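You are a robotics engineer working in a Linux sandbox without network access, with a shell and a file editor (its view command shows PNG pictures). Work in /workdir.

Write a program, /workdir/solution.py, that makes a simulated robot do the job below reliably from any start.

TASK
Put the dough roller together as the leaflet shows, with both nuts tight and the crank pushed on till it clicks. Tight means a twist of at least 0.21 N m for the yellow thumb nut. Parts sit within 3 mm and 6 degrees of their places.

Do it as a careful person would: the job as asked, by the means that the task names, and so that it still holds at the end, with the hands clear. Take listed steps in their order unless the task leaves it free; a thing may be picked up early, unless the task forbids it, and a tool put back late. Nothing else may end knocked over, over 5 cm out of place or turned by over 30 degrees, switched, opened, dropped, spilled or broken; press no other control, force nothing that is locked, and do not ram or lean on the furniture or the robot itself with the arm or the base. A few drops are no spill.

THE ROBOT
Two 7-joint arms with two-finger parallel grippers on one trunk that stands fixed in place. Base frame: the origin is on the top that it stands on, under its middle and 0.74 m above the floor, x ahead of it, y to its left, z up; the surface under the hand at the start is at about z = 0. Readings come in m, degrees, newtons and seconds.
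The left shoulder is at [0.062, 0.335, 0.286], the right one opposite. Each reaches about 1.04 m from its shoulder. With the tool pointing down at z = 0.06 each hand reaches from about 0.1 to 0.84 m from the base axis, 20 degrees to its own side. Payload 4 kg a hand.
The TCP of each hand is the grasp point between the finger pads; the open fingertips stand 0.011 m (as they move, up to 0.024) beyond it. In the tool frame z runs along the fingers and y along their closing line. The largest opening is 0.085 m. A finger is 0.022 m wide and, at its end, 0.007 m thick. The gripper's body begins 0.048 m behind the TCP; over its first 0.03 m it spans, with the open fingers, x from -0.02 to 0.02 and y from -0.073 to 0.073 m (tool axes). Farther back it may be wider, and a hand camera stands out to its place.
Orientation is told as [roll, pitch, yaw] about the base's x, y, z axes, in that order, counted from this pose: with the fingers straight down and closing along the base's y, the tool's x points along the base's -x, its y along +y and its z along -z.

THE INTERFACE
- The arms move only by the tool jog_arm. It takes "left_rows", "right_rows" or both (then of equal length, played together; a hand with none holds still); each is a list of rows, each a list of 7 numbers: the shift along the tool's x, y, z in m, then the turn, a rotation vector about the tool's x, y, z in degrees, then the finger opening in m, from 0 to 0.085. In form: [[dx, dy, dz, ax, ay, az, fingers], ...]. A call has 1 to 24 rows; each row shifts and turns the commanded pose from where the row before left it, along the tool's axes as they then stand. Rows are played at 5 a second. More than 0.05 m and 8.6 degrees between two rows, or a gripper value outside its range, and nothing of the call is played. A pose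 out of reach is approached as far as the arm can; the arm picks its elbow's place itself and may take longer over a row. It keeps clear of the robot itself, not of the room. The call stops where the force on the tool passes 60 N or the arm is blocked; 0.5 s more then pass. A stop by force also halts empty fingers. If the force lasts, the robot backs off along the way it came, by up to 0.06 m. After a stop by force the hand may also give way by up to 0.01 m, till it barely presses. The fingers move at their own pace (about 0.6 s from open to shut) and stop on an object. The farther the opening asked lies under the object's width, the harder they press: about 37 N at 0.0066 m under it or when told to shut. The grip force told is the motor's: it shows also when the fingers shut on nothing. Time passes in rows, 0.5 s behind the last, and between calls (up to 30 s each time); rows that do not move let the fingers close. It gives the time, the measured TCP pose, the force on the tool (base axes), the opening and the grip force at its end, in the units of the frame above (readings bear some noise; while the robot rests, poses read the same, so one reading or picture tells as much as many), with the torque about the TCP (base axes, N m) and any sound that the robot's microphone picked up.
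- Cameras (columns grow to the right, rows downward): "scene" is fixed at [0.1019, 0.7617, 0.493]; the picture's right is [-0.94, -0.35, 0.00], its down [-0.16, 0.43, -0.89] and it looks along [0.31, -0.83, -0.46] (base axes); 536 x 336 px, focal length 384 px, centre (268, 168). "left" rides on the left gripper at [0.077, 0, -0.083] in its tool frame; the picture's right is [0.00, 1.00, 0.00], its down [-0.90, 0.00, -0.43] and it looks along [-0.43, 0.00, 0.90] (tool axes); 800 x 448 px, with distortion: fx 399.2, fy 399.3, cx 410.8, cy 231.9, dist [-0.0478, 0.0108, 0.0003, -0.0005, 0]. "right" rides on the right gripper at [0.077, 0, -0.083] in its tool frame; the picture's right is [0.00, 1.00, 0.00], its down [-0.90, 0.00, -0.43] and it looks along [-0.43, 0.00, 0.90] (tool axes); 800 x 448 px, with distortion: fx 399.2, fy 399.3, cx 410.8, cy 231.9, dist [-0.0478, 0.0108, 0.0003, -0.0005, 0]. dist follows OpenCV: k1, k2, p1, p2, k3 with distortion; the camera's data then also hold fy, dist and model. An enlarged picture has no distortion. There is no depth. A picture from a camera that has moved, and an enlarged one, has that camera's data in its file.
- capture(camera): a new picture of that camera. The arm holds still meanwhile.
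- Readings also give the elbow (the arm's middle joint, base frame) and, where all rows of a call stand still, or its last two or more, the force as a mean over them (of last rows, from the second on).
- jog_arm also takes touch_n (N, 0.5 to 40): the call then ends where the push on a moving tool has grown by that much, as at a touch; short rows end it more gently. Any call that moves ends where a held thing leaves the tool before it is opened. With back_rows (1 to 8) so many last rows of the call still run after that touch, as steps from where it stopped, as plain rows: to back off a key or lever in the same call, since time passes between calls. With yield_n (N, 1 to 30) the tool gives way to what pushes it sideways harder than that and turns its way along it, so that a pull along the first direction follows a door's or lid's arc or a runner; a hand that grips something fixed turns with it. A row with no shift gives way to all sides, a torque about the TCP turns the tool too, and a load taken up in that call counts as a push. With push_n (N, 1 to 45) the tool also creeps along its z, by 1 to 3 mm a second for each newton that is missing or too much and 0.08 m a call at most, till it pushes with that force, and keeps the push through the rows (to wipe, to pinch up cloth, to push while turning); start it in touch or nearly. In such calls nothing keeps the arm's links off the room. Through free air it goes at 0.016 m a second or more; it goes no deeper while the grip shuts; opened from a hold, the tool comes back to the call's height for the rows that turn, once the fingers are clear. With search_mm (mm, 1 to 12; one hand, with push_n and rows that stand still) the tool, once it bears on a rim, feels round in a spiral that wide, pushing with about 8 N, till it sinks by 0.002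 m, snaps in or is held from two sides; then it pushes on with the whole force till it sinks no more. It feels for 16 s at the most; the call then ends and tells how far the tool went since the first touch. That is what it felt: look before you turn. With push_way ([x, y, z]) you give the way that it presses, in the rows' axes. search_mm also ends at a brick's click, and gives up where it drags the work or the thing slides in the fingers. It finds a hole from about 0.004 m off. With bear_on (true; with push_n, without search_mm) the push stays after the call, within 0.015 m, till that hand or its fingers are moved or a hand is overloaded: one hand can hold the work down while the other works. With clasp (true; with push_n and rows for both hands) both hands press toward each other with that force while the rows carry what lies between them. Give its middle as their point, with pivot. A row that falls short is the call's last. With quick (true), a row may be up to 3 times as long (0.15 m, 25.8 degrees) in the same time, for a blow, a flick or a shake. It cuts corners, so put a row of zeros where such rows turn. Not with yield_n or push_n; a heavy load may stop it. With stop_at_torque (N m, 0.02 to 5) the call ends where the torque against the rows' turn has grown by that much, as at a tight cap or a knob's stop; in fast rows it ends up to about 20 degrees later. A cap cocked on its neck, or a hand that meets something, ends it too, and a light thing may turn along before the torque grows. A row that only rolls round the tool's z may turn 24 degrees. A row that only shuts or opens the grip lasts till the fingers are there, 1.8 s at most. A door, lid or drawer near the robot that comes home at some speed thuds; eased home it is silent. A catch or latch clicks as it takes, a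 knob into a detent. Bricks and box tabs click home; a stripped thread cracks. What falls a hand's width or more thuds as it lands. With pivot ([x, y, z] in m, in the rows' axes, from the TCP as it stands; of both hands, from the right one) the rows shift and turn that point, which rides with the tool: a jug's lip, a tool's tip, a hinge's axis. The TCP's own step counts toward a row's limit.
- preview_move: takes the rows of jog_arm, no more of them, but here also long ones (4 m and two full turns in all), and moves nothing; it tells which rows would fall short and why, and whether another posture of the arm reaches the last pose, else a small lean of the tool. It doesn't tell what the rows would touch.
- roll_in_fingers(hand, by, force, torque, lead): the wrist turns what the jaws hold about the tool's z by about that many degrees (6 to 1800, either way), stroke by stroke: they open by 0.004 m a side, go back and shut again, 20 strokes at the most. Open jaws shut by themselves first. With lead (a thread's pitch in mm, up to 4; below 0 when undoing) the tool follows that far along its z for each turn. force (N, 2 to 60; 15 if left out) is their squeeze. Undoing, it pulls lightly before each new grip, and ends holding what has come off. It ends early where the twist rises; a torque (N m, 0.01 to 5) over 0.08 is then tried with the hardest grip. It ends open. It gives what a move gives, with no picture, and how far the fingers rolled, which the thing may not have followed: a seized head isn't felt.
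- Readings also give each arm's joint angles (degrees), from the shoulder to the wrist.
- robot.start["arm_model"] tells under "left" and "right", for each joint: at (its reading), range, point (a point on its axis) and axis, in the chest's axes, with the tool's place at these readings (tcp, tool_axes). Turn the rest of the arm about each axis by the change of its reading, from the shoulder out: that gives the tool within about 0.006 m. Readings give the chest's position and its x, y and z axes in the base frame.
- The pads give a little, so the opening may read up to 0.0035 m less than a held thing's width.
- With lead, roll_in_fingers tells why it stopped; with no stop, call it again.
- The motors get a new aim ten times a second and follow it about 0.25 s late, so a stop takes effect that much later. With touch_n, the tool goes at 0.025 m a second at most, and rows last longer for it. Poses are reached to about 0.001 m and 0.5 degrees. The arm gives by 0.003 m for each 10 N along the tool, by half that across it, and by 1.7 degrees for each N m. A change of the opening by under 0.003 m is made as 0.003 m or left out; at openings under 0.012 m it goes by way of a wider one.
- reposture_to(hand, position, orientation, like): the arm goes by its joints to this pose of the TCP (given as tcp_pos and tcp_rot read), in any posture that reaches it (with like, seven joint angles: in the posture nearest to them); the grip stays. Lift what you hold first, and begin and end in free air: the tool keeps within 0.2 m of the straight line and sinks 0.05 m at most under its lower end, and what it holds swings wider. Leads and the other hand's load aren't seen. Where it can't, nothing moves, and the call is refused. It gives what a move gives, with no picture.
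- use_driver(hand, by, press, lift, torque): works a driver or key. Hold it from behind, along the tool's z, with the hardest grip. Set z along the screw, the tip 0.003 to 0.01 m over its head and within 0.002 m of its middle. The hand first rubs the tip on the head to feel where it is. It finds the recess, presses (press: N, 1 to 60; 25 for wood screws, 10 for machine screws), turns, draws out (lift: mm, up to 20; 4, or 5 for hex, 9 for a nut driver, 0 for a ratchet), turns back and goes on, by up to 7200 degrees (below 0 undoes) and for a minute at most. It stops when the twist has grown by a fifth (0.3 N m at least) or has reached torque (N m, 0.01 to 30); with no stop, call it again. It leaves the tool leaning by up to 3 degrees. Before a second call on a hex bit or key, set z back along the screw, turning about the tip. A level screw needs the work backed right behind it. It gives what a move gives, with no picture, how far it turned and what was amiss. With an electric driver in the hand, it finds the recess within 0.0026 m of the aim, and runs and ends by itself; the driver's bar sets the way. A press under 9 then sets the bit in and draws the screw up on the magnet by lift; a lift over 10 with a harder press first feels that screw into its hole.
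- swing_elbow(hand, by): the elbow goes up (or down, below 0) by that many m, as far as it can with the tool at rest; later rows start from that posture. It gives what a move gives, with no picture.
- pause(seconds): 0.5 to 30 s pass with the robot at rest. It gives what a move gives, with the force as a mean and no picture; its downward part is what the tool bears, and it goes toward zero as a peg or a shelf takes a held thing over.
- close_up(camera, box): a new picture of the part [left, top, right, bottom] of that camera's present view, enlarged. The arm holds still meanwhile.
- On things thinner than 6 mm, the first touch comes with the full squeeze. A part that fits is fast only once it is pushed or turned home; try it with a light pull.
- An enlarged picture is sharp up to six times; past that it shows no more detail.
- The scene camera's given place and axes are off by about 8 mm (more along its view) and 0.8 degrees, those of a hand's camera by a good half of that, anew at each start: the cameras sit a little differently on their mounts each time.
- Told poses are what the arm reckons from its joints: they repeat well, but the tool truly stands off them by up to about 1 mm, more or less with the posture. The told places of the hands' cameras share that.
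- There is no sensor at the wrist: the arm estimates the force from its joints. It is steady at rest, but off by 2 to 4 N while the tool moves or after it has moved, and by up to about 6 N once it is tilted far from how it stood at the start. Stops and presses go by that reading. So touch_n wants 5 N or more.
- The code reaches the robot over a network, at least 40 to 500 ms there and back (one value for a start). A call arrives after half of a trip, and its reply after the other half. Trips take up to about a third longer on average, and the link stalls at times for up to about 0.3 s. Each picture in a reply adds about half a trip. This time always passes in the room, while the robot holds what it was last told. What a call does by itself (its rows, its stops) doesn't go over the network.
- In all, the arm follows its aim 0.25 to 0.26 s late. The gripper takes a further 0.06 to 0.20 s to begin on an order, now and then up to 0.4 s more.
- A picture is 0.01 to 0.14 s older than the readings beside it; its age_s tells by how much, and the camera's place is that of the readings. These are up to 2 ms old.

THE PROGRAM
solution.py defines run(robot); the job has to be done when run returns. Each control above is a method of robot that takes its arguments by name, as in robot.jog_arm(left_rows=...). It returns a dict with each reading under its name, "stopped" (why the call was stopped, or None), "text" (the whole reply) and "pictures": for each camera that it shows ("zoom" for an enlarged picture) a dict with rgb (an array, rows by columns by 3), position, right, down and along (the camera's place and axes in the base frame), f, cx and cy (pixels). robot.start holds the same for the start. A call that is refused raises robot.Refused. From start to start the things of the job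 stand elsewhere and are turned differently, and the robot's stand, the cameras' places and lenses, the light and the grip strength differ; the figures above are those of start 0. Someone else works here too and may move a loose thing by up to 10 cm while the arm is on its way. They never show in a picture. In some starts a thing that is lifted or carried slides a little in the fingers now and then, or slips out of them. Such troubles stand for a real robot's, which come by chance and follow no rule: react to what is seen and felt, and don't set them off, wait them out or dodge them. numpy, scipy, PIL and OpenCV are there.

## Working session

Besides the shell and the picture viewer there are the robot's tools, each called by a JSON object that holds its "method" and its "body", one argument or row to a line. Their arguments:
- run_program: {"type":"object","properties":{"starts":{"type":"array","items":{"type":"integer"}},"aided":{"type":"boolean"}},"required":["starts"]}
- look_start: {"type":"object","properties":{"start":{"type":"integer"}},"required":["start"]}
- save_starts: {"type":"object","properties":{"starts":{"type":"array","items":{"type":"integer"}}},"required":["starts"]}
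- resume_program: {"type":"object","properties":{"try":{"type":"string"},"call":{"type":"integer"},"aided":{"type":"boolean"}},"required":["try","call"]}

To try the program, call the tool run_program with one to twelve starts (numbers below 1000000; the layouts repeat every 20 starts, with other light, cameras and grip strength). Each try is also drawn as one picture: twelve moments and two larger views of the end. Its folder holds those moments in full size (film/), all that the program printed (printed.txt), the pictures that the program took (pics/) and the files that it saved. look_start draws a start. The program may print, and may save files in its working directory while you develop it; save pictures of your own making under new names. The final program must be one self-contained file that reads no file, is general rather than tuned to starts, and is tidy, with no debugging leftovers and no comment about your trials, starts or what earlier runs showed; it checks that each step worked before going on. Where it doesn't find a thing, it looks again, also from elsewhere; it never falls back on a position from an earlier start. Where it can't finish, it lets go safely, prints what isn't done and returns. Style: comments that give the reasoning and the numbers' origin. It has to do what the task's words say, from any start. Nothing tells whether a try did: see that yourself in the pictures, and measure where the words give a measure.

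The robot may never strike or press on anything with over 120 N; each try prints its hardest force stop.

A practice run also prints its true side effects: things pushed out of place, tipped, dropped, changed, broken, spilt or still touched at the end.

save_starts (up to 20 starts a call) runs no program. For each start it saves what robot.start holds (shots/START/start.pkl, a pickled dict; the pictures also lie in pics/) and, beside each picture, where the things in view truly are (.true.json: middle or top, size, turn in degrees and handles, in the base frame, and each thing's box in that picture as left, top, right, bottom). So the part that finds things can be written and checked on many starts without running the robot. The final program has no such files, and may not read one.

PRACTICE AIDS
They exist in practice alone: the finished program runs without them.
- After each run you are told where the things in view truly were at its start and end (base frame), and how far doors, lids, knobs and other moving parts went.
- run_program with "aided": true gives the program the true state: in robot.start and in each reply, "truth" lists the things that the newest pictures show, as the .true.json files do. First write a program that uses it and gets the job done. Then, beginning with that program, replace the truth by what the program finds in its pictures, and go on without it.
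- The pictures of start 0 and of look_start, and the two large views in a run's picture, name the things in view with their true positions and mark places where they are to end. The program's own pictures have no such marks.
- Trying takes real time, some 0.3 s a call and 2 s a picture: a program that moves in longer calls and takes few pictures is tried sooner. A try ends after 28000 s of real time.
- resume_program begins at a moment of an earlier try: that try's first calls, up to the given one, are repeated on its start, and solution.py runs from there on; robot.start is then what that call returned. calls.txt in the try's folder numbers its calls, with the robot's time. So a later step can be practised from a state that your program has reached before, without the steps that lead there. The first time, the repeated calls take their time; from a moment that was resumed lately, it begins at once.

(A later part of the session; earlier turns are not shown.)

```bash
cd /workdir && sed -n 960,1390p solution.py
```

```text
    """Red and blue against green, as logarithms: shade cancels out, and a colour cast only shifts them."""
    logs = np.log(rgb + 8)
    return logs[..., [0, 2]] - logs[..., 1:2]


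def table_hue(views):
    """The brown table fills most of the upper half of a picture from above."""
    return np.median(np.vstack([hues(view.rgb[60:280:3, 100:700:3]).reshape(-1, 2) for view in views]), axis=0)


NEUTRAL = {'white', 'steel', 'dark'}


def colour_masks(view):
    """Which pixels have each shade. The limits lie in the gaps between the materials' hues, taken from the table's."""
    red, blue = np.moveaxis(hues(view.rgb) - view.table_hue, -1, 0)
    masks = {'green': (red < -0.32) & (blue < 0.22), 'blue': (blue > 0.3) & (red < -0.05),
             'red': (red > 0.28) & (blue > -0.35), 'yellow': (blue < -0.14) & (red + 0.45 * blue < -0.19),
             'table': (np.abs(red) < 0.12) & (np.abs(red + blue) < 0.09)}
    masks['yellow'] &= ~masks['green']
    masks['wood'] = (red + blue < -0.13) & (blue < -0.1) & ~masks['yellow'] & ~masks['green']
    masks['steel'] = masks['dark'] = (red < -0.11) & (red > -0.32) & (blue > -0.06) & (blue < 0.3)
    # Even in shadow, white is brighter than 0.7 of the table; the dark handles are not.
    brightness = view.rgb[..., 1]
    masks['white'] = masks['steel'] & (brightness > 0.7 * np.median(np.append(brightness[masks['table']], 0)))
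    return masks


def blobs(mask):
    """(area, middle pixel, mask) of each patch, the largest first."""
    mask = cv2.morphologyEx(mask.astype(np.uint8), cv2.MORPH_OPEN, np.ones((3, 3), np.uint8))
    mask = cv2.morphologyEx(mask, cv2.MORPH_CLOSE, np.ones((5, 5), np.uint8))
    _, labels, stats, middles = cv2.connectedComponentsWithStats(mask)
    for label in 1 + np.argsort(-stats[1:, cv2.CC_STAT_AREA]):
        yield stats[label, cv2.CC_STAT_AREA], middles[label], labels == label


class Stencil:
    """A shape's silhouette and a thin ring round it, drawn coarsely, to be laid over a colour mask."""

    def __init__(self, view, shape, pose, scale, shades):
        polygons = list(view.polygons(shape, pose))
        self.corner = np.floor(np.min([polygon.min(0) for polygon, _ in polygons], axis=0) * scale) - 4
        size = (np.max([polygon.max(0) for polygon, _ in polygons], axis=0) * scale - self.corner + 5).astype(int)
        whole = filled([polygon * scale - self.corner for polygon, _ in polygons], size)
        self.inner = filled([polygon * scale - self.corner for polygon, shade in polygons if shade in shades], size)
        self.ring = cv2.dilate(whole, np.ones((7, 7), np.uint8)) - cv2.dilate(whole, np.ones((3, 3), np.uint8))


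class Evidence:
    """Where one picture shows a shade, where it shows something else, and where it is blind."""

    def __init__(self, view, shade, screens):
        if view.masks is None:
            view.masks, view.robot_mask = colour_masks(view), view.paint_robot(0.002)
        view.screens = screens
        self.shades = NEUTRAL if shade in NEUTRAL else {shade}
        # The shade counts even over a known thing, unless that thing may have the same shade.
        covered, alike = (cv2.dilate(mask, np.ones((5, 5), np.uint8)) | view.robot_mask > 0
                          for mask in view.paint(screens, self.shades | {''}))
        self.view, self.mask = view, view.masks[shade] & ~alike
        blind = covered & ~self.mask
        self.layers = np.dstack([self.mask, ~blind]).astype(np.float32)

    def shows(self, shape, pose, share=0.33):
        """Whether that share of the shape or more would be in sight there."""
        return self.view.faces(shape, pose) and self.overlap(shape, [pose], 0)[0][1] > share

    def overlap(self, shape, poses, reach):
        """Each pose slid level, by up to reach pixels, to where its silhouette covers the shade best: a list of
        (intersection over union, share in sight, pose)."""
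        view = self.view
        depth = apply(inv(view.pose) @ poses[0], shape.middle)[2]
        # Some 50 cells across the shape are enough, and quick.
        scale = min(1.0, 25 * depth / (view.f * shape.radius))
        small = cv2.resize(self.layers, None, fx=scale, fy=scale, interpolation=cv2.INTER_AREA)
        reach, results = int(reach * scale), []
        for pose in poses:
            stencil = Stencil(view, shape, pose, scale, self.shades)
            cut = np.array([[1, 0, reach - stencil.corner[0]], [0, 1, reach - stencil.corner[1]]], np.float32)
            window = cv2.warpAffine(small, cut, np.add(stencil.inner.shape[::-1], 2 * reach), flags=cv2.INTER_NEAREST)
            hit, seen, spilt = (cv2.matchTemplate(np.ascontiguousarray(window[..., layer]), kernel.astype(np.float32), cv2.TM_CCORR)
                                for layer, kernel in ((0, stencil.inner), (1, stencil.inner), (0, stencil.ring)))
            area = max(float(stencil.inner.sum()), 1.0)
            # Hidden stretches count a little against a place, or a speck at the picture's rim would do.
            score = hit / (seen + 2 * spilt + 0.2 * (area - seen))
            row, column = np.unravel_index(score.argmax(), score.shape)
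            middle = apply(pose, shape.middle)
            moved = view.on_level(view.project(middle) + np.array([column - reach, row - reach]) / scale, middle[2])
            results.append((score[row, column], seen[row, column] / area, shift(*(moved - middle)) @ pose))
        return results


# score (0..1) is for colour and outline together, sharpness for the outline alone.
Sighting = collections.namedtuple('Sighting', 'score sharpness kind pose')


def judged(evidences, kind, pose, reach_mm, slack=spread(5, 0, 0, 8)):
    """The pose fitted to all pictures that show its place."""
    shape = kind.shape
    evidences = [each for each in evidences if each.shows(shape, pose)]
    if not evidences:
        return Sighting(0.0, 0.0, kind, pose)
    pose, sharpness = fit([each.view for each in evidences], shape, pose, slack, reach_mm, 150)
    overlaps, seen = np.array([each.overlap(shape, [pose], 0)[0][:2] for each in evidences]).T
    return Sighting(np.average(overlaps, weights=seen ** 2 + 1e-6) * np.sqrt(sharpness * seen.max()), sharpness, kind, pose)


def best_of(sightings):
    return max(sightings, key=lambda sighting: sighting.score)


def confirms(sighting):
    """Whether a part is where it is expected. Steel mirrors its surroundings, so a clear outline will do."""
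    return sighting.score > 0.25 or sighting.sharpness > 0.55


def right_way_round(evidences, sighting):
    """The feed table and the steel roller look much the same either way round. Only the holes and the long stub tell,
    so the two ways are compared by how much of their outline lies on edges, less what does not."""
    kind, shape = sighting.kind, sighting.kind.shape
    turned = judged(evidences, kind, sighting.pose @ turn(z=180), 7)
    views = [each.view for each in evidences if each.shows(shape, sighting.pose)]
    kept, other = (sum((Match(view, shape, pose, 3, 5000).misfit(pose, 1.5)[1] - 0.2).sum() for view in views)
                   for pose in (sighting.pose, turned.pose))
    return turned if other > kept + 5 else sighting


def improved(evidences, sighting):
    """A fit may settle on a neighbouring edge or a reflection, and a long part's sides fit even where it is misplaced
    along them. So the fit is begun again from all round, far and then near, for as long as that does better."""
    kind, radius = sighting.kind, sighting.kind.shape.radius
    for steps, yaws, reach in (((0.007, 0.017, 0.028), (0,), 5), ((0.003,), (0, 3, -3), 2)):
        for _ in range(5):
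            if sighting.score > 0.68 and radius < 0.04 or sighting.sharpness > 0.6 and reach < 5:
                break
            pose = sighting.pose
            ways = [pose[:3, axis] * [side, side, 0] for axis in range(3) for side in (1, -1) if tilt_of(pose, axis) > 45]
            best = best_of(judged(evidences, kind, nudged(pose, [*way * step, 0, 0, np.radians(yaw)]), reach)
                           for way in ways for step in steps for yaw in yaws if step < 0.6 * radius)
            if best.score < sighting.score + 0.01:
                break
            sighting = best
    return right_way_round(evidences, sighting) if kind in (FEED, STEEL) else sighting


def rejudged(evidences, kind, pose):
    """The best sighting about a pose."""
    return improved(evidences, judged(evidences, kind, pose, 6))


def slanted(evidences, sighting):
    """A fallen roller may lie higher or aslant, across its stand: the best sighting of that sort, if clearly better."""
    slack = spread(6, 8, 0, 8)
    slack[3:, 3] = sighting.pose[:3, 0] * np.radians(6)
    best = best_of(judged(evidences, sighting.kind, raised(sighting.pose, by) @ turn(x=slant), 8, slack)
                   for by in (0, 0.012) for slant in (0, 8, -8, 16, -16))
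    return best if best.sharpness > sighting.sharpness + 0.05 and best.score > sighting.score else sighting


def guesses(evidence, kind, rests, pixel, reach):
    """The likelier ways for a part of this kind to lie at that pixel."""
    trials = []
    for rest in rests:
        middle = apply(rest, kind.shape.middle)
        spot = evidence.view.on_level(pixel, middle[2])
        poses = [shift(*spot[:2]) @ turn(z=yaw) @ shift(*-middle[:2]) @ rest for yaw in kind.headings(rest)]
        # From near by a silhouette changes as it is slid, so the better ones are drawn and slid anew.
        for keep in (8, 6, 4 if rest is kind.rests[0] else 2):
            found = sorted(evidence.overlap(kind.shape, poses, reach), key=lambda result: -result[0])[:keep]
            poses = [pose for _, _, pose in found]
        trials += found
    least = max(0.3, max(overlap for overlap, _, _ in trials) - 0.15)
    found = [judged([evidence], kind, pose, 3 + 40 * kind.shape.radius) for overlap, _, pose in trials if overlap > least]
    least = max([0.2] + [0.7 * sighting.score for sighting in found])
    return [sighting for sighting in found if sighting.score > least]


def sightings(views, screens, kind, rests, wanted):
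    """What the pictures show of this kind, beside the screens and at the places that wanted(point) allows."""
    evidences, single = [Evidence(view, kind.shade, screens) for view in views], []
    for evidence in evidences:
        for area, pixel, _ in itertools.takewhile(lambda blob: blob[0] > 40, blobs(evidence.mask)):
            view = evidence.view
            spot = view.on_level(pixel, 0.015)
            size = view.f * kind.shape.radius / max(apply(inv(view.pose), spot)[2], 0.05)
            # A silhouette covers from an eighth to most of the circle round its shape; patches may run together.
            if 0.2 < area / size ** 2 < 12 and wanted(spot):
                single += guesses(evidence, kind, rests, pixel, max(0.5 * size, np.sqrt(area) - size))
    # A second picture settles what one leaves open, such as a roller's height or a corner taken for a block.
    tried = []
    for sighting in sorted(single, key=lambda sighting: -sighting.score):
        if not any(kind.same(sighting.pose, pose, 0.005, 10) for pose in tried):
            tried.append(sighting.pose)
    found = []
    for sighting in sorted((judged(evidences, kind, pose, 3) for pose in tried), key=lambda sighting: -sighting.score):
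        if sighting.score > 0.23 and all(kind.offset(sighting.pose, better.pose)[0] > 0.6 * kind.shape.radius
                                         for better in found):
            found.append(improved(evidences, sighting))
    return [each for each in found if each.score > 0.25 and wanted(apply(each.pose, kind.shape.middle))]


def find_frame(view, shape=FRAME):
    """The frame is the largest green thing; shape includes what has been mounted on it."""
    evidence = Evidence(view, 'green', [])
    for area, pixel, _ in blobs(evidence.mask):
        if area > 3000:
            poses = [shift(*view.on_level(pixel, 0.03)[:2]) @ turn(z=yaw) for yaw in range(0, 360, 10)]
            for _ in range(2):
                poses = [pose for _, _, pose in sorted(evidence.overlap(shape, poses, 40), key=lambda r: -r[0])[:6]]
            pose, quality = max((fit([view], shape, pose, spread(10, 6, 0.6, 5), 12) for pose in poses), key=lambda r: r[1])
            return levelled(pose) if quality > 0.45 else None
        break
    return None


def find_leaflet(view):
    """The leaflet is the large pale patch beyond the parts; its lower edge tells where it stands."""
    mask = colour_masks(view)['steel'] & (view.paint_robot(0.008) == 0)
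    for area, _, patch in blobs(mask):
        if area < 4000:
            break
        columns = np.flatnonzero(patch.any(0))
        lowest = patch.shape[0] - 1 - patch[::-1, columns].argmax(0)
        edge = view.on_level(np.column_stack([columns, lowest]), 0.003)[:, :2]
        # The longest straight stretch of the patch's near rim, tried for every degree of heading.
        best = None
        for yaw in range(-30, 31):
            local = edge @ turn(z=yaw)[:2, :2]
            on_line = local[np.abs(local[:, 0] - np.percentile(local[:, 0], 5)) < 0.004]
            if best is None or len(on_line) > len(best[1]):
                best = yaw, on_line
        yaw, line = best
        if abs(np.ptp(line[:, 1]) - 2 * LEAFLET.half[1]) < 0.02:
            pose = turn(z=yaw) @ shift(line[:, 0].mean(), (line[:, 1].min() + line[:, 1].max()) / 2, 0.003)
            return pose @ turn(y=LEAFLET_LEAN)
    return None


def table_limits(views):
    """(lowest, highest) x and y of the table's top, as far as the pictures show it."""
    xs, ys = np.arange(-0.2, 0.9, 0.005), np.arange(-0.9, 0.9, 0.005)
    grid = np.stack(np.meshgrid(xs, ys, [0.0], indexing='ij'), -1)[:, :, 0]
    brown = np.zeros(grid.shape[:2], bool)
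    for view in views:
        pixels = view.project(grid)
        mask = colour_masks(view)['table'] & (view.paint_robot(0.002) == 0)
        brown |= view.inside(pixels) & (view.sample(mask.astype(np.float32), pixels) > 0.5)
    # Opening with a 35 mm square drops specks and stripes of like colour; the table is the largest patch left.
    _, _, top = next(blobs(cv2.morphologyEx(brown.astype(np.uint8), cv2.MORPH_OPEN, np.ones((7, 7), np.uint8))))
    rows, columns = xs[top.sum(1) > 30], ys[top.sum(0) > 30]
    return np.array([[rows[0], columns[0]], [rows[-1], columns[-1]]])


# ---------------------------------------------------------------- the workplace

# The mast between the arms (mm): its round foot, its neck, its bracket and its pole, which leans back by 12 degrees.
MAST = Shape([box((-47, 47), (-30, 30), (0, 48)), box((-30, 30), (-47, 47), (0, 48)), box((-40, 40), (-40, 40), (0, 48)),
              box((-38, 38), (-28, 28), (48, 85)), box((-130, 74), (-27, 27), (84, 108)),
              *[box((-15 - 0.21 * z, 36 - 0.21 * z), (-16, 16), (z, z + 140)) for z in range(108, 800, 140)]])


class Cell:
    """The robot, and what is known of the things around it."""

    def __init__(self, robot):
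        self.robot, self.reading, self.still = robot, robot.start, False
        self.arms = [Arm(self, name) for name in ('left', 'right')]
        self.frame = self.table = None
        self.walls, self.fixtures = [], [(MAST, np.eye(4))]
        self.loose, self.mounted, self.sounds = [], [], []

    def act(self, control, **arguments):
        try:
            self.reading = getattr(self.robot, control)(**arguments)
        except self.robot.Refused as refusal:
            raise Trouble(f'{control} was refused: {refusal}') from refusal
        self.still = False
        if self.reading.get('heard'):
            self.sounds.append(str(self.reading['heard']))
        return self.reading

    def settle(self):
        """The arm creeps for a second after a move, and a picture is older than its readings."""
        if not self.still:
            self.act('pause', seconds=1.2)
            self.still = True

    def other(self, arm):
        return self.arms[arm is self.arms[0]]

    def bodies(self, without=None):
        frame = [] if self.frame is None else [(FRAME, self.frame)]
        return self.fixtures + frame + [part.body for part in self.loose + self.mounted if part is not without]

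    def move_frame(self, pose):
        for part in self.mounted:
            part.pose = levelled(pose) @ inv(self.frame) @ part.pose
        self.frame = levelled(pose)

    def assembly(self):
        """The frame with all that has been mounted, as one shape."""
        return Shape(FRAME.solids + [Solid(apply(inv(self.frame) @ part.pose, solid.corners) / MM, solid.rounding / MM, solid.shade)
                                     for part in self.mounted for solid in part.kind.shape.solids])

    def set_table(self, limits):
        """The walls rise where the table ends, on the right and on the far side."""
        self.table = limits
        right, far = limits[0, 1] / MM, limits[1, 0] / MM
        self.walls = [(Shape([box((-1000, 1000), (right - 200, right), (0, 1500)),
                              box((far, far + 200), (-1000, 1000), (0, 1500))]), np.eye(4))]
        for arm in self.arms:
            arm.park_at(max(arm.side * 0.47, limits[0, 1] + 0.14))

    def on_table(self, point, margin=0.015):
        return np.all(point[:2] > self.table[0] + margin) and np.all(point[:2] < self.table[1] - margin)

    def over_foot(self, point):
        return np.all(np.abs(apply(inv(self.frame), point)[:2]) < FRAME.half[:2])

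    def gap(self, arm, joints, bodies, others, opening=None, tool=None):
        """How far the arm at these joints keeps from the bodies, from the other arm's balls and from itself."""
        near, far, hand = arm.balls(joints, opening, tool)
        # The links' outlines are known less well than the hand's, hence 10 mm more for them.
        links = np.vstack([near, far]) + [0, 0, 0, 0.01]
        whole = np.vstack([links, hand])
        return min(gap_to_bodies(whole, bodies + self.walls), gap_to_balls(whole, others) - 0.01, gap_to_balls(hand, near) - 0.01,
                   (far[:, 2] - far[:, 3]).min() - 0.01)

    def passing_gap(self, arm, joints, bodies, others):
        """The gap of the arm and its load on their way, the table included, and where the tool is then."""
        tool = arm.chain(joints)[2]
        near, _, hand = arm.balls(joints, tool=tool)
        gap = min(self.gap(arm, joints, bodies, others), (hand[:, 2] - hand[:, 3]).min())
        if arm.load:
            load = placed(tool @ arm.held, arm.load.kind.balls)
            gap = min(gap, gap_to_bodies(load, bodies + self.walls), gap_to_balls(load, np.vstack([others, near])),
                      load[:, 2].min())
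        return gap, tool[:3, 3]

    @staticmethod
    def detours(arm, start, goal):
        """Postures to go round things by: over either end, and drawn in high above the table between them."""
        stops = [arm.solve(arm.park)]
        for end in (start, goal):
            stops += [arm.solve(raised(arm.chain(end)[2], by)) for by in (0.04, 0.1, 0.2, 0.3)]
            stops.append(end - arm.senses * [0, 10, 0, 0, 0, 0, 0])
        for share, (reach, z) in itertools.product((0, 0.5, 1), ((0.45, 0.32), (0.3, 0.32), (0.35, 0.45), (0.17, 0.42))):
            between = start + share * (goal - start)
            bearing = turn(z=between[0] * arm.senses[0])
            if (stop := arm.solve(shift(*arm.shoulder[:2], z) @ bearing @ shift(reach) @ turn(z=180) @ TOOL_DOWN)) is not None:
                stops += [np.append(stop[:6], between[6]), np.append(stop[:4], between[4:])]
        return [stop for stop in stops if stop is not None]

    def route(self, arm, target):
        """The postures by which the arm best gets through free air to the target, or None."""
        if (goal := arm.solve(target)) is None:
            return None
        bodies, others = self.bodies(), self.other(arm).outline_balls()
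        stops = np.array([arm.joints, goal, *self.detours(arm, arm.joints, goal)])
        places = [arm.chain(joints)[2][:3, 3] for joints in stops]
        ends = [self.passing_gap(arm, joints, bodies, others) for joints in stops[:2]]

        def free(joints, margin):
            # Near an end that is tighter than the margin, the way may be as tight.
            gap, place = self.passing_gap(arm, joints, bodies, others)
            allowed = [at_end - 0.003 + 4 * margin * np.linalg.norm(place - end) for at_end, end in ends]
            return gap >= min(margin, *allowed) and off_singular(joints) > min(8, off_singular(stops[0]) - 1)

        @functools.cache
        def clear(first, second, margin):
            turns = np.abs(stops[second] - stops[first])
            way = np.linspace(stops[first], stops[second], int(turns[:6].max() / 2 + turns[6] / 12) + 2)
            return all(free(joints, margin) for offset in range(4) for joints in way[offset::4])

        # 30 mm leave room for a load that hangs askew; less is taken only where there is no other way.
        for margin in (0.03, 0.018, 0.008):
            # A swing takes two seconds, and one more for each 20 degrees; the tool's way counts too, so that it stays
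            # short and low. Legs are checked as they come up.
            costs = 2 + cdist(stops, stops, 'chebyshev') / 20 + cdist(places, places) / 0.05
            while (following := dijkstra(costs, indices=1, return_predecessors=True)[1])[0] >= 0:
                path = [0]
                while path[-1] != 1:
                    path.append(following[path[-1]])
                legs = sorted(map(sorted, itertools.pairwise(path)))
                if (leg := next((leg for leg in legs if not clear(*leg, margin)), None)) is None:
                    return stops[path[1:]]
                costs[leg, leg[::-1]] = 0
        return None

    def reach(self, arm, target):
        """Bring the hand to the target if there is a way; tells whether there was."""
        if (stops := self.route(arm, target)) is None:
            return False
        for joints in stops:
            if np.abs(joints - arm.joints).max() > 3:
                arm.swing(joints)
        if np.linalg.norm(arm.pose[:3, 3] - target[:3, 3]) > 0.003:
            arm.line(target)
        return True

    def travel(self, arm, target):
        if not self.reach(arm, target):
            raise Trouble(f'no clear way for the {arm.name} hand')

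    def send_home(self, arm):
        if np.linalg.norm(arm.pose[:3, 3] - arm.park[:3, 3]) > 0.02:
            self.travel(arm, arm.park)

    def take_turn(self, arm):
        """One arm works at a time; the other waits at its side."""
        self.send_home(self.other(arm))

    def unfold(self):
        """From any starting posture to the parking places, above the 0.27 m of the leaflet."""
        for arm in self.arms:
            arm.line(raised(arm.pose, max(0.39 - arm.pose[2, 3], 0)))
        # The hand that is farther out to its side goes first, so that it is out of the other's way.
        for arm in sorted(self.arms, key=lambda arm: -arm.side * arm.pose[1, 3]):
            arm.reposture(arm.park, arm.solve(arm.park))


# ---------------------------------------------------------------- keeping track of the things

KIT = collections.Counter(step.kind for step in STEPS)


def overlapping(part, other):
    """Two parts cannot be in one place: true where either reaches 3 mm into the other's boxes, seen from above."""
    def reaches(a, b):
        points = apply(a.pose, a.kind.balls[:, :3])
```

```bash
cd /workdir && sed -n 1390,1750p solution.py
```

```text
        points = apply(a.pose, a.kind.balls[:, :3])
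        points[:, 2] += b.middle[2] - a.middle[2]
        return b.kind.shape.distance(b.pose, np.vstack([points, [*a.middle[:2], b.middle[2]]])).min() < -3 * MM

    return np.linalg.norm(part.middle[:2] - other.middle[:2]) < 0.015 or reaches(part, other) or reaches(other, part)


class Survey:
    """Finds the frame and the parts, and keeps the list of loose parts up to date."""

    def __init__(self, cell):
        self.cell = cell
        # Kinds of which a part has fallen or gone missing, and so may lie any way up.
        self.upset = set()

    def look_from(self, arm, poses, points=None):
        """Pictures from those of the poses that the arm can get to."""
        for pose in poses:
            joints = arm.solve(pose)
            if joints is not None:
                self.cell.take_turn(arm)
                gap = self.cell.gap(arm, joints, self.cell.bodies(), self.cell.other(arm).outline_balls())
                if gap > 0.015 and self.cell.reach(arm, pose):
                    yield arm.look(points)

    def begin(self):
        cell = self.cell
        cell.unfold()
        # Two pictures from half a metre cover an arm's half of the table, from the arm's foot to the far wall.
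        views = {}
        for arm in cell.arms:
            y = arm.side * 0.25
            views[arm] = list(self.look_from(arm, [vantage([0.40, y, 0], 0.55, 180, 90), vantage([0.12, y, 0], 0.52, 180, 70)]))
            arm.table_hue = table_hue(views[arm])
            for view in views[arm]:
                view.table_hue = arm.table_hue
        limits = table_limits(sum(views.values(), []))
        # Toward the robot the floor has the table's colour; the table ends with the mast's foot.
        limits[0, 0] = -0.08
        cell.set_table(limits)
        leaflet = None
        for arm, y in zip(itertools.cycle(cell.arms[::-1]), (0, 0, -0.12, 0.12)):
            for view in self.look_from(arm, [vantage([0.42, y, 0], 0.5, 180, 82)]):
                views[arm].append(view)
                cell.frame = find_frame(view) if cell.frame is None else cell.frame
                leaflet = find_leaflet(view) if leaflet is None else leaflet
            if cell.frame is not None and leaflet is not None:
                break
        else:
            raise Trouble('the frame or the leaflet is not to be seen')
        cell.fixtures.append((LEAFLET, leaflet))
        for arm in cell.arms[::-1]:
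            self.calibrate(arm)
            for view in views[arm]:
                view.correct(arm.optics)
        self.notice(sum(views.values(), []))
        self.search(list(KIT))
        rollers = [part.pose for part in cell.loose if part.kind in ROLLERS and part.kind.rank(part.pose) == 0]
        if len(rollers) == 2:
            middle = (rollers[0][:2, 3] + rollers[1][:2, 3]) / 2
            cell.fixtures.append((ROLLER_REST, shift(*middle) @ turn(z=heading(rollers[0]))))

    def calibrate(self, arm):
        """Look at the frame from all round: that shows how the camera truly sits on the hand."""
        cell = self.cell
        bearing = np.degrees(np.arctan2(*(cell.frame[:3, 3] - arm.shoulder)[1::-1]))
        poses = [vantage(apply(cell.frame, [0.01, 0, 0.12]), 0.3, bearing + azimuth, elevation)
                 for azimuth, elevation in ((90, 64.5), (180, 64.5), (180, 90), (180, 52), (270, 64.5))]
        views = list(self.look_from(arm, poses, apply(cell.frame, FRAME.corners)))
        fits = [(view, *fit([view], FRAME, cell.frame, spread(10, 8, 1, 1), 16)) for view in views]
        fits = [(view, pose) for view, pose, quality in fits if quality > 0.5]
        if len(fits) < 3:
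            raise Trouble(f'the {arm.name} camera does not see the frame well')
        arm.optics, place, _ = calibrate([view for view, _ in fits], FRAME, [pose for _, pose in fits])
        cell.move_frame(place)

    def check_frame(self):
        """Find the frame anew, in case it has been moved."""
        cell = self.cell
        for arm in cell.arms[::-1]:
            for view in self.look_from(arm, [vantage(cell.frame[:3, 3], 0.5, azimuth, 80) for azimuth in (180, 120, 240)]):
                if (pose := find_frame(view, cell.assembly())) is not None:
                    return cell.move_frame(pose)
        raise Trouble('the frame is not to be seen')

    def missing(self, kind):
        cell = self.cell
        known = cell.loose + cell.mounted + [arm.load for arm in cell.arms if arm.load]
        return KIT[kind] - sum(part.kind is kind for part in known)

    def notice(self, views, target=None):
        """Check the loose parts that these pictures should show, and take up those that are new in them.

        The target is checked even if the fingers hide most of it."""
        cell, confirmed = self.cell, []
        for part in list(cell.loose):
            evidences = [Evidence(view, part.kind.shade, cell.bodies(part)) for view in views if view.faces(*part.body)]
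            if any(evidence.shows(*part.body, 0.33 if part is target else 0.6) for evidence in evidences):
                if confirms(sighting := rejudged(evidences, part.kind, part.pose)):
                    confirmed.append(part)
                    # A poor glimpse must not spoil what a better picture has shown.
                    if part is target or sighting.score > part.score - 0.1:
                        part.pose, part.score = sighting.pose, sighting.score
                else:
                    cell.loose.remove(part)
        found = [sighting for kind in KIT if self.missing(kind) or any(part.kind is kind for part in cell.loose)
                 for sighting in self.sight(views, kind, cell.on_table)]
        for score, _, kind, pose in sorted(found, key=lambda sighting: -sighting.score):
            new = Part(kind, pose, score, kind in self.upset)
            if any(overlapping(new, part) for part in cell.loose):
                continue
            if not self.missing(kind):
                # One more than the kit has: then one that is out of sight has been moved here, by 10 cm at the most.
                moved = [part for part in cell.loose if part.kind is kind and part not in confirmed
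                         and np.linalg.norm(part.middle - new.middle) < 0.12]
                if score < 0.5 or not moved:
                    continue
                cell.loose.remove(moved[0])
            cell.loose.append(new)
            confirmed.append(new)

    def still_there(self, view, part):
        evidence = Evidence(view, part.kind.shade, self.cell.bodies(part))
        if not evidence.shows(*part.body):
            return True
        sighting = rejudged([evidence], part.kind, part.pose)
        return confirms(sighting) and part.kind.same(sighting.pose, part.pose, 0.004, 6)

    def sight(self, views, kind, wanted):
        cell = self.cell
        if kind not in self.upset:
            return sightings(views, cell.bodies(), kind, kind.rests[:1], wanted)
        on_foot = [raised(rest, FOOT_TOP * MM) for rest in kind.rests]
        return (sightings(views, cell.bodies(), kind, kind.rests, wanted)
                + sightings(views, cell.bodies(), kind, on_foot, lambda spot: wanted(spot) and cell.over_foot(spot)))

    def examine(self, part):
        """Settle which way up a part lies, with enlarged pictures from three sides."""
        cell, kind, middle = self.cell, part.kind, part.middle
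        views = []
        for arm in sorted(cell.arms, key=lambda arm: -arm.side * middle[1]):
            poses = [vantage(middle, 0.22 + kind.shape.radius, azimuth, 58) for azimuth in (180, 90, 270, 135, 225, 45, 315, 0)]
            views += itertools.islice(self.look_from(arm, poses, cube(middle, kind.shape.radius + 0.015)), 3 - len(views))
        cell.loose.remove(part)
        self.upset.add(kind)
        if found := self.sight(views, kind, lambda spot: np.linalg.norm((spot - middle)[:2]) < kind.shape.radius + 0.02):
            best = best_of(found)
            if kind in ROLLERS:
                best = slanted([Evidence(view, kind.shade, cell.bodies()) for view in views], best)
            cell.loose.append(Part(kind, best.pose, best.score))

    def parts(self, kind, near=None):
        """The loose parts of a kind, after a search for any that is missing."""
        for _ in range(3):
            self.search([kind], near)
            doubtful = [part for part in self.cell.loose if part.kind is kind and part.doubtful]
            for part in doubtful:
                self.examine(part)
            if not doubtful or not self.missing(kind):
                break
        return [part for part in self.cell.loose if part.kind is kind]

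    def search(self, kinds, near=None):
        """Look closer, place after place, till no part of these kinds is missing."""
        cell = self.cell
        stations = []
        for arm in cell.arms:
            side = arm.side
            # Round the arm's foot and by the mast first: they hide most from above.
            for (x, y), azimuth, elevation in (((0.08, 0.5), 120, 62), ((0.08, 0.03), 215, 65), ((0.1, 0.2), 250, 70),
                                               ((0.25, 0.1), 180, 80), ((0.25, 0.42), 180, 80),
                                               ((0.45, 0.1), 180, 80), ((0.45, 0.42), 180, 80)):
                spot = np.array([x, side * y, 0])
                stations.append((arm, spot, vantage(spot, 0.42, side * azimuth, elevation)))
        if near is not None:
            stations = [(arm, near, vantage(near * [1, 1, 0], 0.33, azimuth, 75)) for azimuth in (180, 110, 250)
                        for arm in cell.arms if arm.side * near[1] > -0.15] + stations
            stations.sort(key=lambda station: np.linalg.norm(station[1] - near))
        for afresh in (False, True):
            if afresh and any(map(self.missing, kinds)):
                # It may lie another way up, or have been taken for something else: so all is surveyed anew.
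                self.upset.update(filter(self.missing, kinds))
                cell.loose.clear()
                kinds = list(KIT)
            for arm, _, pose in stations:
                if not any(map(self.missing, kinds)):
                    return
                for view in self.look_from(arm, [pose]):
                    self.notice([view])


# ---------------------------------------------------------------- choosing a hand and a grip

# How to take a part: clearance is how far the fingers open beyond it on either side.
Take = collections.namedtuple('Take', 'cost arm part grip clearance')
# Where to bring it: to a goal in the frame, to be let go that high above it; or else to a pose on the table.
Plan = collections.namedtuple('Plan', 'cost take goal slide table_pose')
# How high the hand stays above a part to look at it, and how far each finger opens to let one go.
HOVER, RELEASE = 0.07, 0.004


def points_down(tool):
    """Whether the hand can work on the table so. Its closing line must be about level, or it would push things away."""
    return tool[2, 2] < -0.45 and abs(tool[2, 1]) < 0.15


def cheapest(choices):
    return min(filter(None, choices), key=lambda choice: choice.cost, default=None)


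class Planner:
    """Rates the ways to do one step, as things stand. A cost of 1 is about as bad as a lean of 25 degrees."""

    def __init__(self, cell, step, failures):
        self.cell, self.step, self.failures = cell, step, failures
        # The other arm waits at its parking place meanwhile.
        self.others = {cell.other(arm): np.vstack(arm.balls(arm.solve(arm.park), WIDE)) for arm in cell.arms}
        self.seatings, self.onwards = {}, {}

    def gap(self, arm, tool, opening, bodies):
        """How far the arm keeps from everything with its tool there; -1 where that is out of reach."""
        joints = arm.solve(tool)
        return -1.0 if joints is None else self.cell.gap(arm, joints, bodies, self.others[arm], opening, tool)

    @staticmethod
    def posture_cost(arm, tool):
        """An upright hand near its shoulder is placed most exactly, and joints at their limits cannot correct."""
        joints = arm.solve(tool)
        room = np.minimum(joints - arm.LOWEST, arm.HIGHEST - joints).min()
        return (tilt_of(tool) / 25) ** 2 + max(12 - room, 0) / 6 + np.linalg.norm(tool[:2, 3] - arm.shoulder[:2])

    def take(self, arm, part, pose, grip):
        """How to take the part, or set it down, at that pose on the table; None where it can't be done."""
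        tool = pose @ grip.pose
        if not points_down(tool) or arm.solve(tool) is None:
            return None
        hand, bodies, takes = placed(tool, hand_balls(round(grip.width / MM))), self.cell.bodies(part), []
        if (hand[:, 2] - hand[:, 3]).min() < 1.5 * MM:
            return None
        for clearance in (0.010, 0.005):
            gap, opening = 0.1, min(grip.width + 2 * clearance, WIDE)
            for height in (0, 0.025, 0.05, HOVER + 0.01):
                gap = min(gap, self.gap(arm, raised(tool, height), opening, bodies)) if gap > 0.003 else gap
            if gap > 0.003:
                cost = self.posture_cost(arm, tool) + max(0.015 - gap, 0) / 0.004 + (0.010 - clearance) / 0.005
                takes.append(Take(cost + 3 * self.failures[arm, id(grip)], arm, part, grip, clearance))
            if not -0.008 < gap < 0.015:
                break
        return cheapest(takes)

    def seating(self, arm, grip):
        """The best (cost, goal, slide) for a part that is held so, or None."""
        if (arm, id(grip)) not in self.seatings:
            rated = [found for goal in self.step.goals if (found := self.rate_goal(arm, grip, goal))]
            self.seatings[arm, id(grip)] = min(rated, key=lambda found: found[0], default=None)
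        return self.seatings[arm, id(grip)]

    def rate_goal(self, arm, grip, goal):
        frame, bodies = self.cell.frame, self.cell.bodies()
        tools = [frame @ at(*waypoint) @ goal @ grip.pose for waypoint in self.step.waypoints]
        gap = min(self.gap(arm, tool, grip.width, bodies) for tool in tools)
        for slide in np.arange(0, self.step.slide + 1, 2) * MM if gap > 0.003 else ():
            tool = raised(frame @ goal @ grip.pose, slide)
            if min(self.gap(arm, tool, grip.width + spare, bodies) for spare in (2 * RELEASE, 0)) > 0.0025:
                return self.posture_cost(arm, tool) + slide / 0.015 + max(0.010 - gap, 0) / 0.004, goal, slide
        return None

    def direct(self, part, pose):
        """The best way to take the part from that pose straight to its seat, or None."""
        plans = []
        for arm, grip in itertools.product(self.cell.arms, part.kind.grips):
            if (take := self.take(arm, part, pose, grip)) and (seating := self.seating(arm, grip)):
                plans.append(Plan(take.cost + seating[0], take, *seating[1:], None))
        return cheapest(plans)

    def free_spots(self, arm, part):
        """Places with room for the part and an open hand: at a handy distance from the shoulder, and at a greater
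        one, where the hand can also lean back."""
        grid = np.array([(x, y, 0.02) for x in np.arange(0.12, 0.52, 0.02) for y in np.arange(-0.6, 0.61, 0.02)])
        grid = grid[[self.cell.on_table(point, 0.16) for point in grid]]
        room = np.min([shape.distance(pose, grid) for shape, pose in self.cell.bodies(part)], axis=0) - part.kind.shape.radius
        reach, spots = np.linalg.norm(grid[:, :2] - arm.shoulder[:2], axis=1), []
        for wanted in (0.38, 0.38, 0.48, 0.58, 0.58):
            merit = np.minimum(room, 0.08) - 0.3 * np.abs(reach - wanted) - 0.03 * np.linalg.norm(grid - part.middle, axis=1)
            if room.max() > 0.01:
                spots.append(grid[np.where(room > 0.01, merit, -1).argmax(), :2])
                room[np.linalg.norm(grid[:, :2] - spots[-1], axis=1) < 0.07] = 0
        return spots

    def layings(self, take, rest):
        """(cost, pose, pose once settled) of the ways to set the part down in the open, on that rest.

        The wrist can seldom turn a part by a full quarter turn; the last of it is left to the part's weight."""
        arm, part, shape = take.arm, take.part, take.part.kind.shape
        rest = shift(*-apply(rest, shape.middle)[:2]) @ rest
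        tool = rest @ take.grip.pose
        tips = [(tip, pose) for tip in (0, 12, -12, 24, -24) if (pose := tipped(shape, rest, tool[:3, 1], tip)) is not None
                and (tip == 0 or tilt_of(pose @ take.grip.pose) < tilt_of(tool) > 35)]
        places = [shift(*spot) @ turn(z=yaw) for spot in self.free_spots(arm, part) for yaw in range(0, 360, 30)]
        return [(down.cost + abs(tip) / 6, place @ pose, place @ rest) for place in places for tip, pose in tips
                if (down := self.take(arm, part, place @ pose, take.grip))]

    def onward(self, part, pose):
        """Roughly what it will cost to go on from that pose: to the seat, or by a turn to a better rest."""
        kind, key = part.kind, (part, pose.tobytes())
        if key not in self.onwards:
            if kind in ROLLERS or kind.rank(pose) == 0:
                costs = [plan.cost for plan in [self.direct(part, pose)] if plan]
            else:
                turns = [(grip, rest @ grip.pose) for grip in kind.spare_grips for rest in kind.rests[:kind.rank(pose)]]
                costs = [10 + take.cost + (tilt_of(tool) / 25) ** 2 for grip, tool in turns if points_down(tool)
                         for arm in self.cell.arms if (take := self.take(arm, part, pose, grip))]
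            self.onwards[key] = min(costs, default=np.inf)
        return self.onwards[key]

    def via_table(self, part, ranks):
        """The best way to set the part down on the first of these rests that it can be turned to."""
        kind, plans = part.kind, []
        takes = [take for arm, grip in itertools.product(self.cell.arms, kind.grips + kind.spare_grips)
                 if (take := self.take(arm, part, part.pose, grip))]
        for rank in ranks:
            for take in sorted(takes, key=lambda take: take.cost):
                if plans and take.cost > cheapest(plans).take.cost + 3:
                    break
                layings = self.layings(take, kind.rests[-1 if kind in ROLLERS else rank])
                for cost, pose, settled in sorted(layings, key=lambda laying: laying[0])[:20]:
                    if kind is self.step.kind:
                        cost += self.onward(part, settled)
                    if cost < np.inf:
                        plans.append(Plan(take.cost + cost, take, None, 0.0, pose))
            if plans:
                break
        return cheapest(plans)

    def handier(self, part):
        """Set it down where it can be taken to its seat, or at least turn it to a better rest."""
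        return self.via_table(part, range(max(part.kind.rank(part.pose), 1)))

    def aside(self, part, wanted):
        """Make room: move a wanted part, or one beside it, into the open as it lies."""
        distance = min(gap_to_bodies(placed(part.pose, part.kind.balls), [other.body]) for other in wanted)
        if distance < 0.06 and (plan := self.via_table(part, [part.kind.rank(part.pose)])):
            return plan._replace(cost=plan.take.cost + max(distance, 0) / 0.01 + 5 * self.failures[part.kind])
        return None

    def best(self, parts):
        if not parts:
            raise Hopeless(f'the {self.step.kind.name} is nowhere to be seen')
        plan = (cheapest(self.direct(part, part.pose) for part in parts) or cheapest(map(self.handier, parts))
                or cheapest(self.aside(part, parts) for part in self.cell.loose))
        if plan is None:
            raise Hopeless(f'no hand can take the {self.step.kind.name} as it lies')
        return plan


# ---------------------------------------------------------------- taking and placing

class Moved(Trouble):
    """The part is no longer where it was seen."""
```

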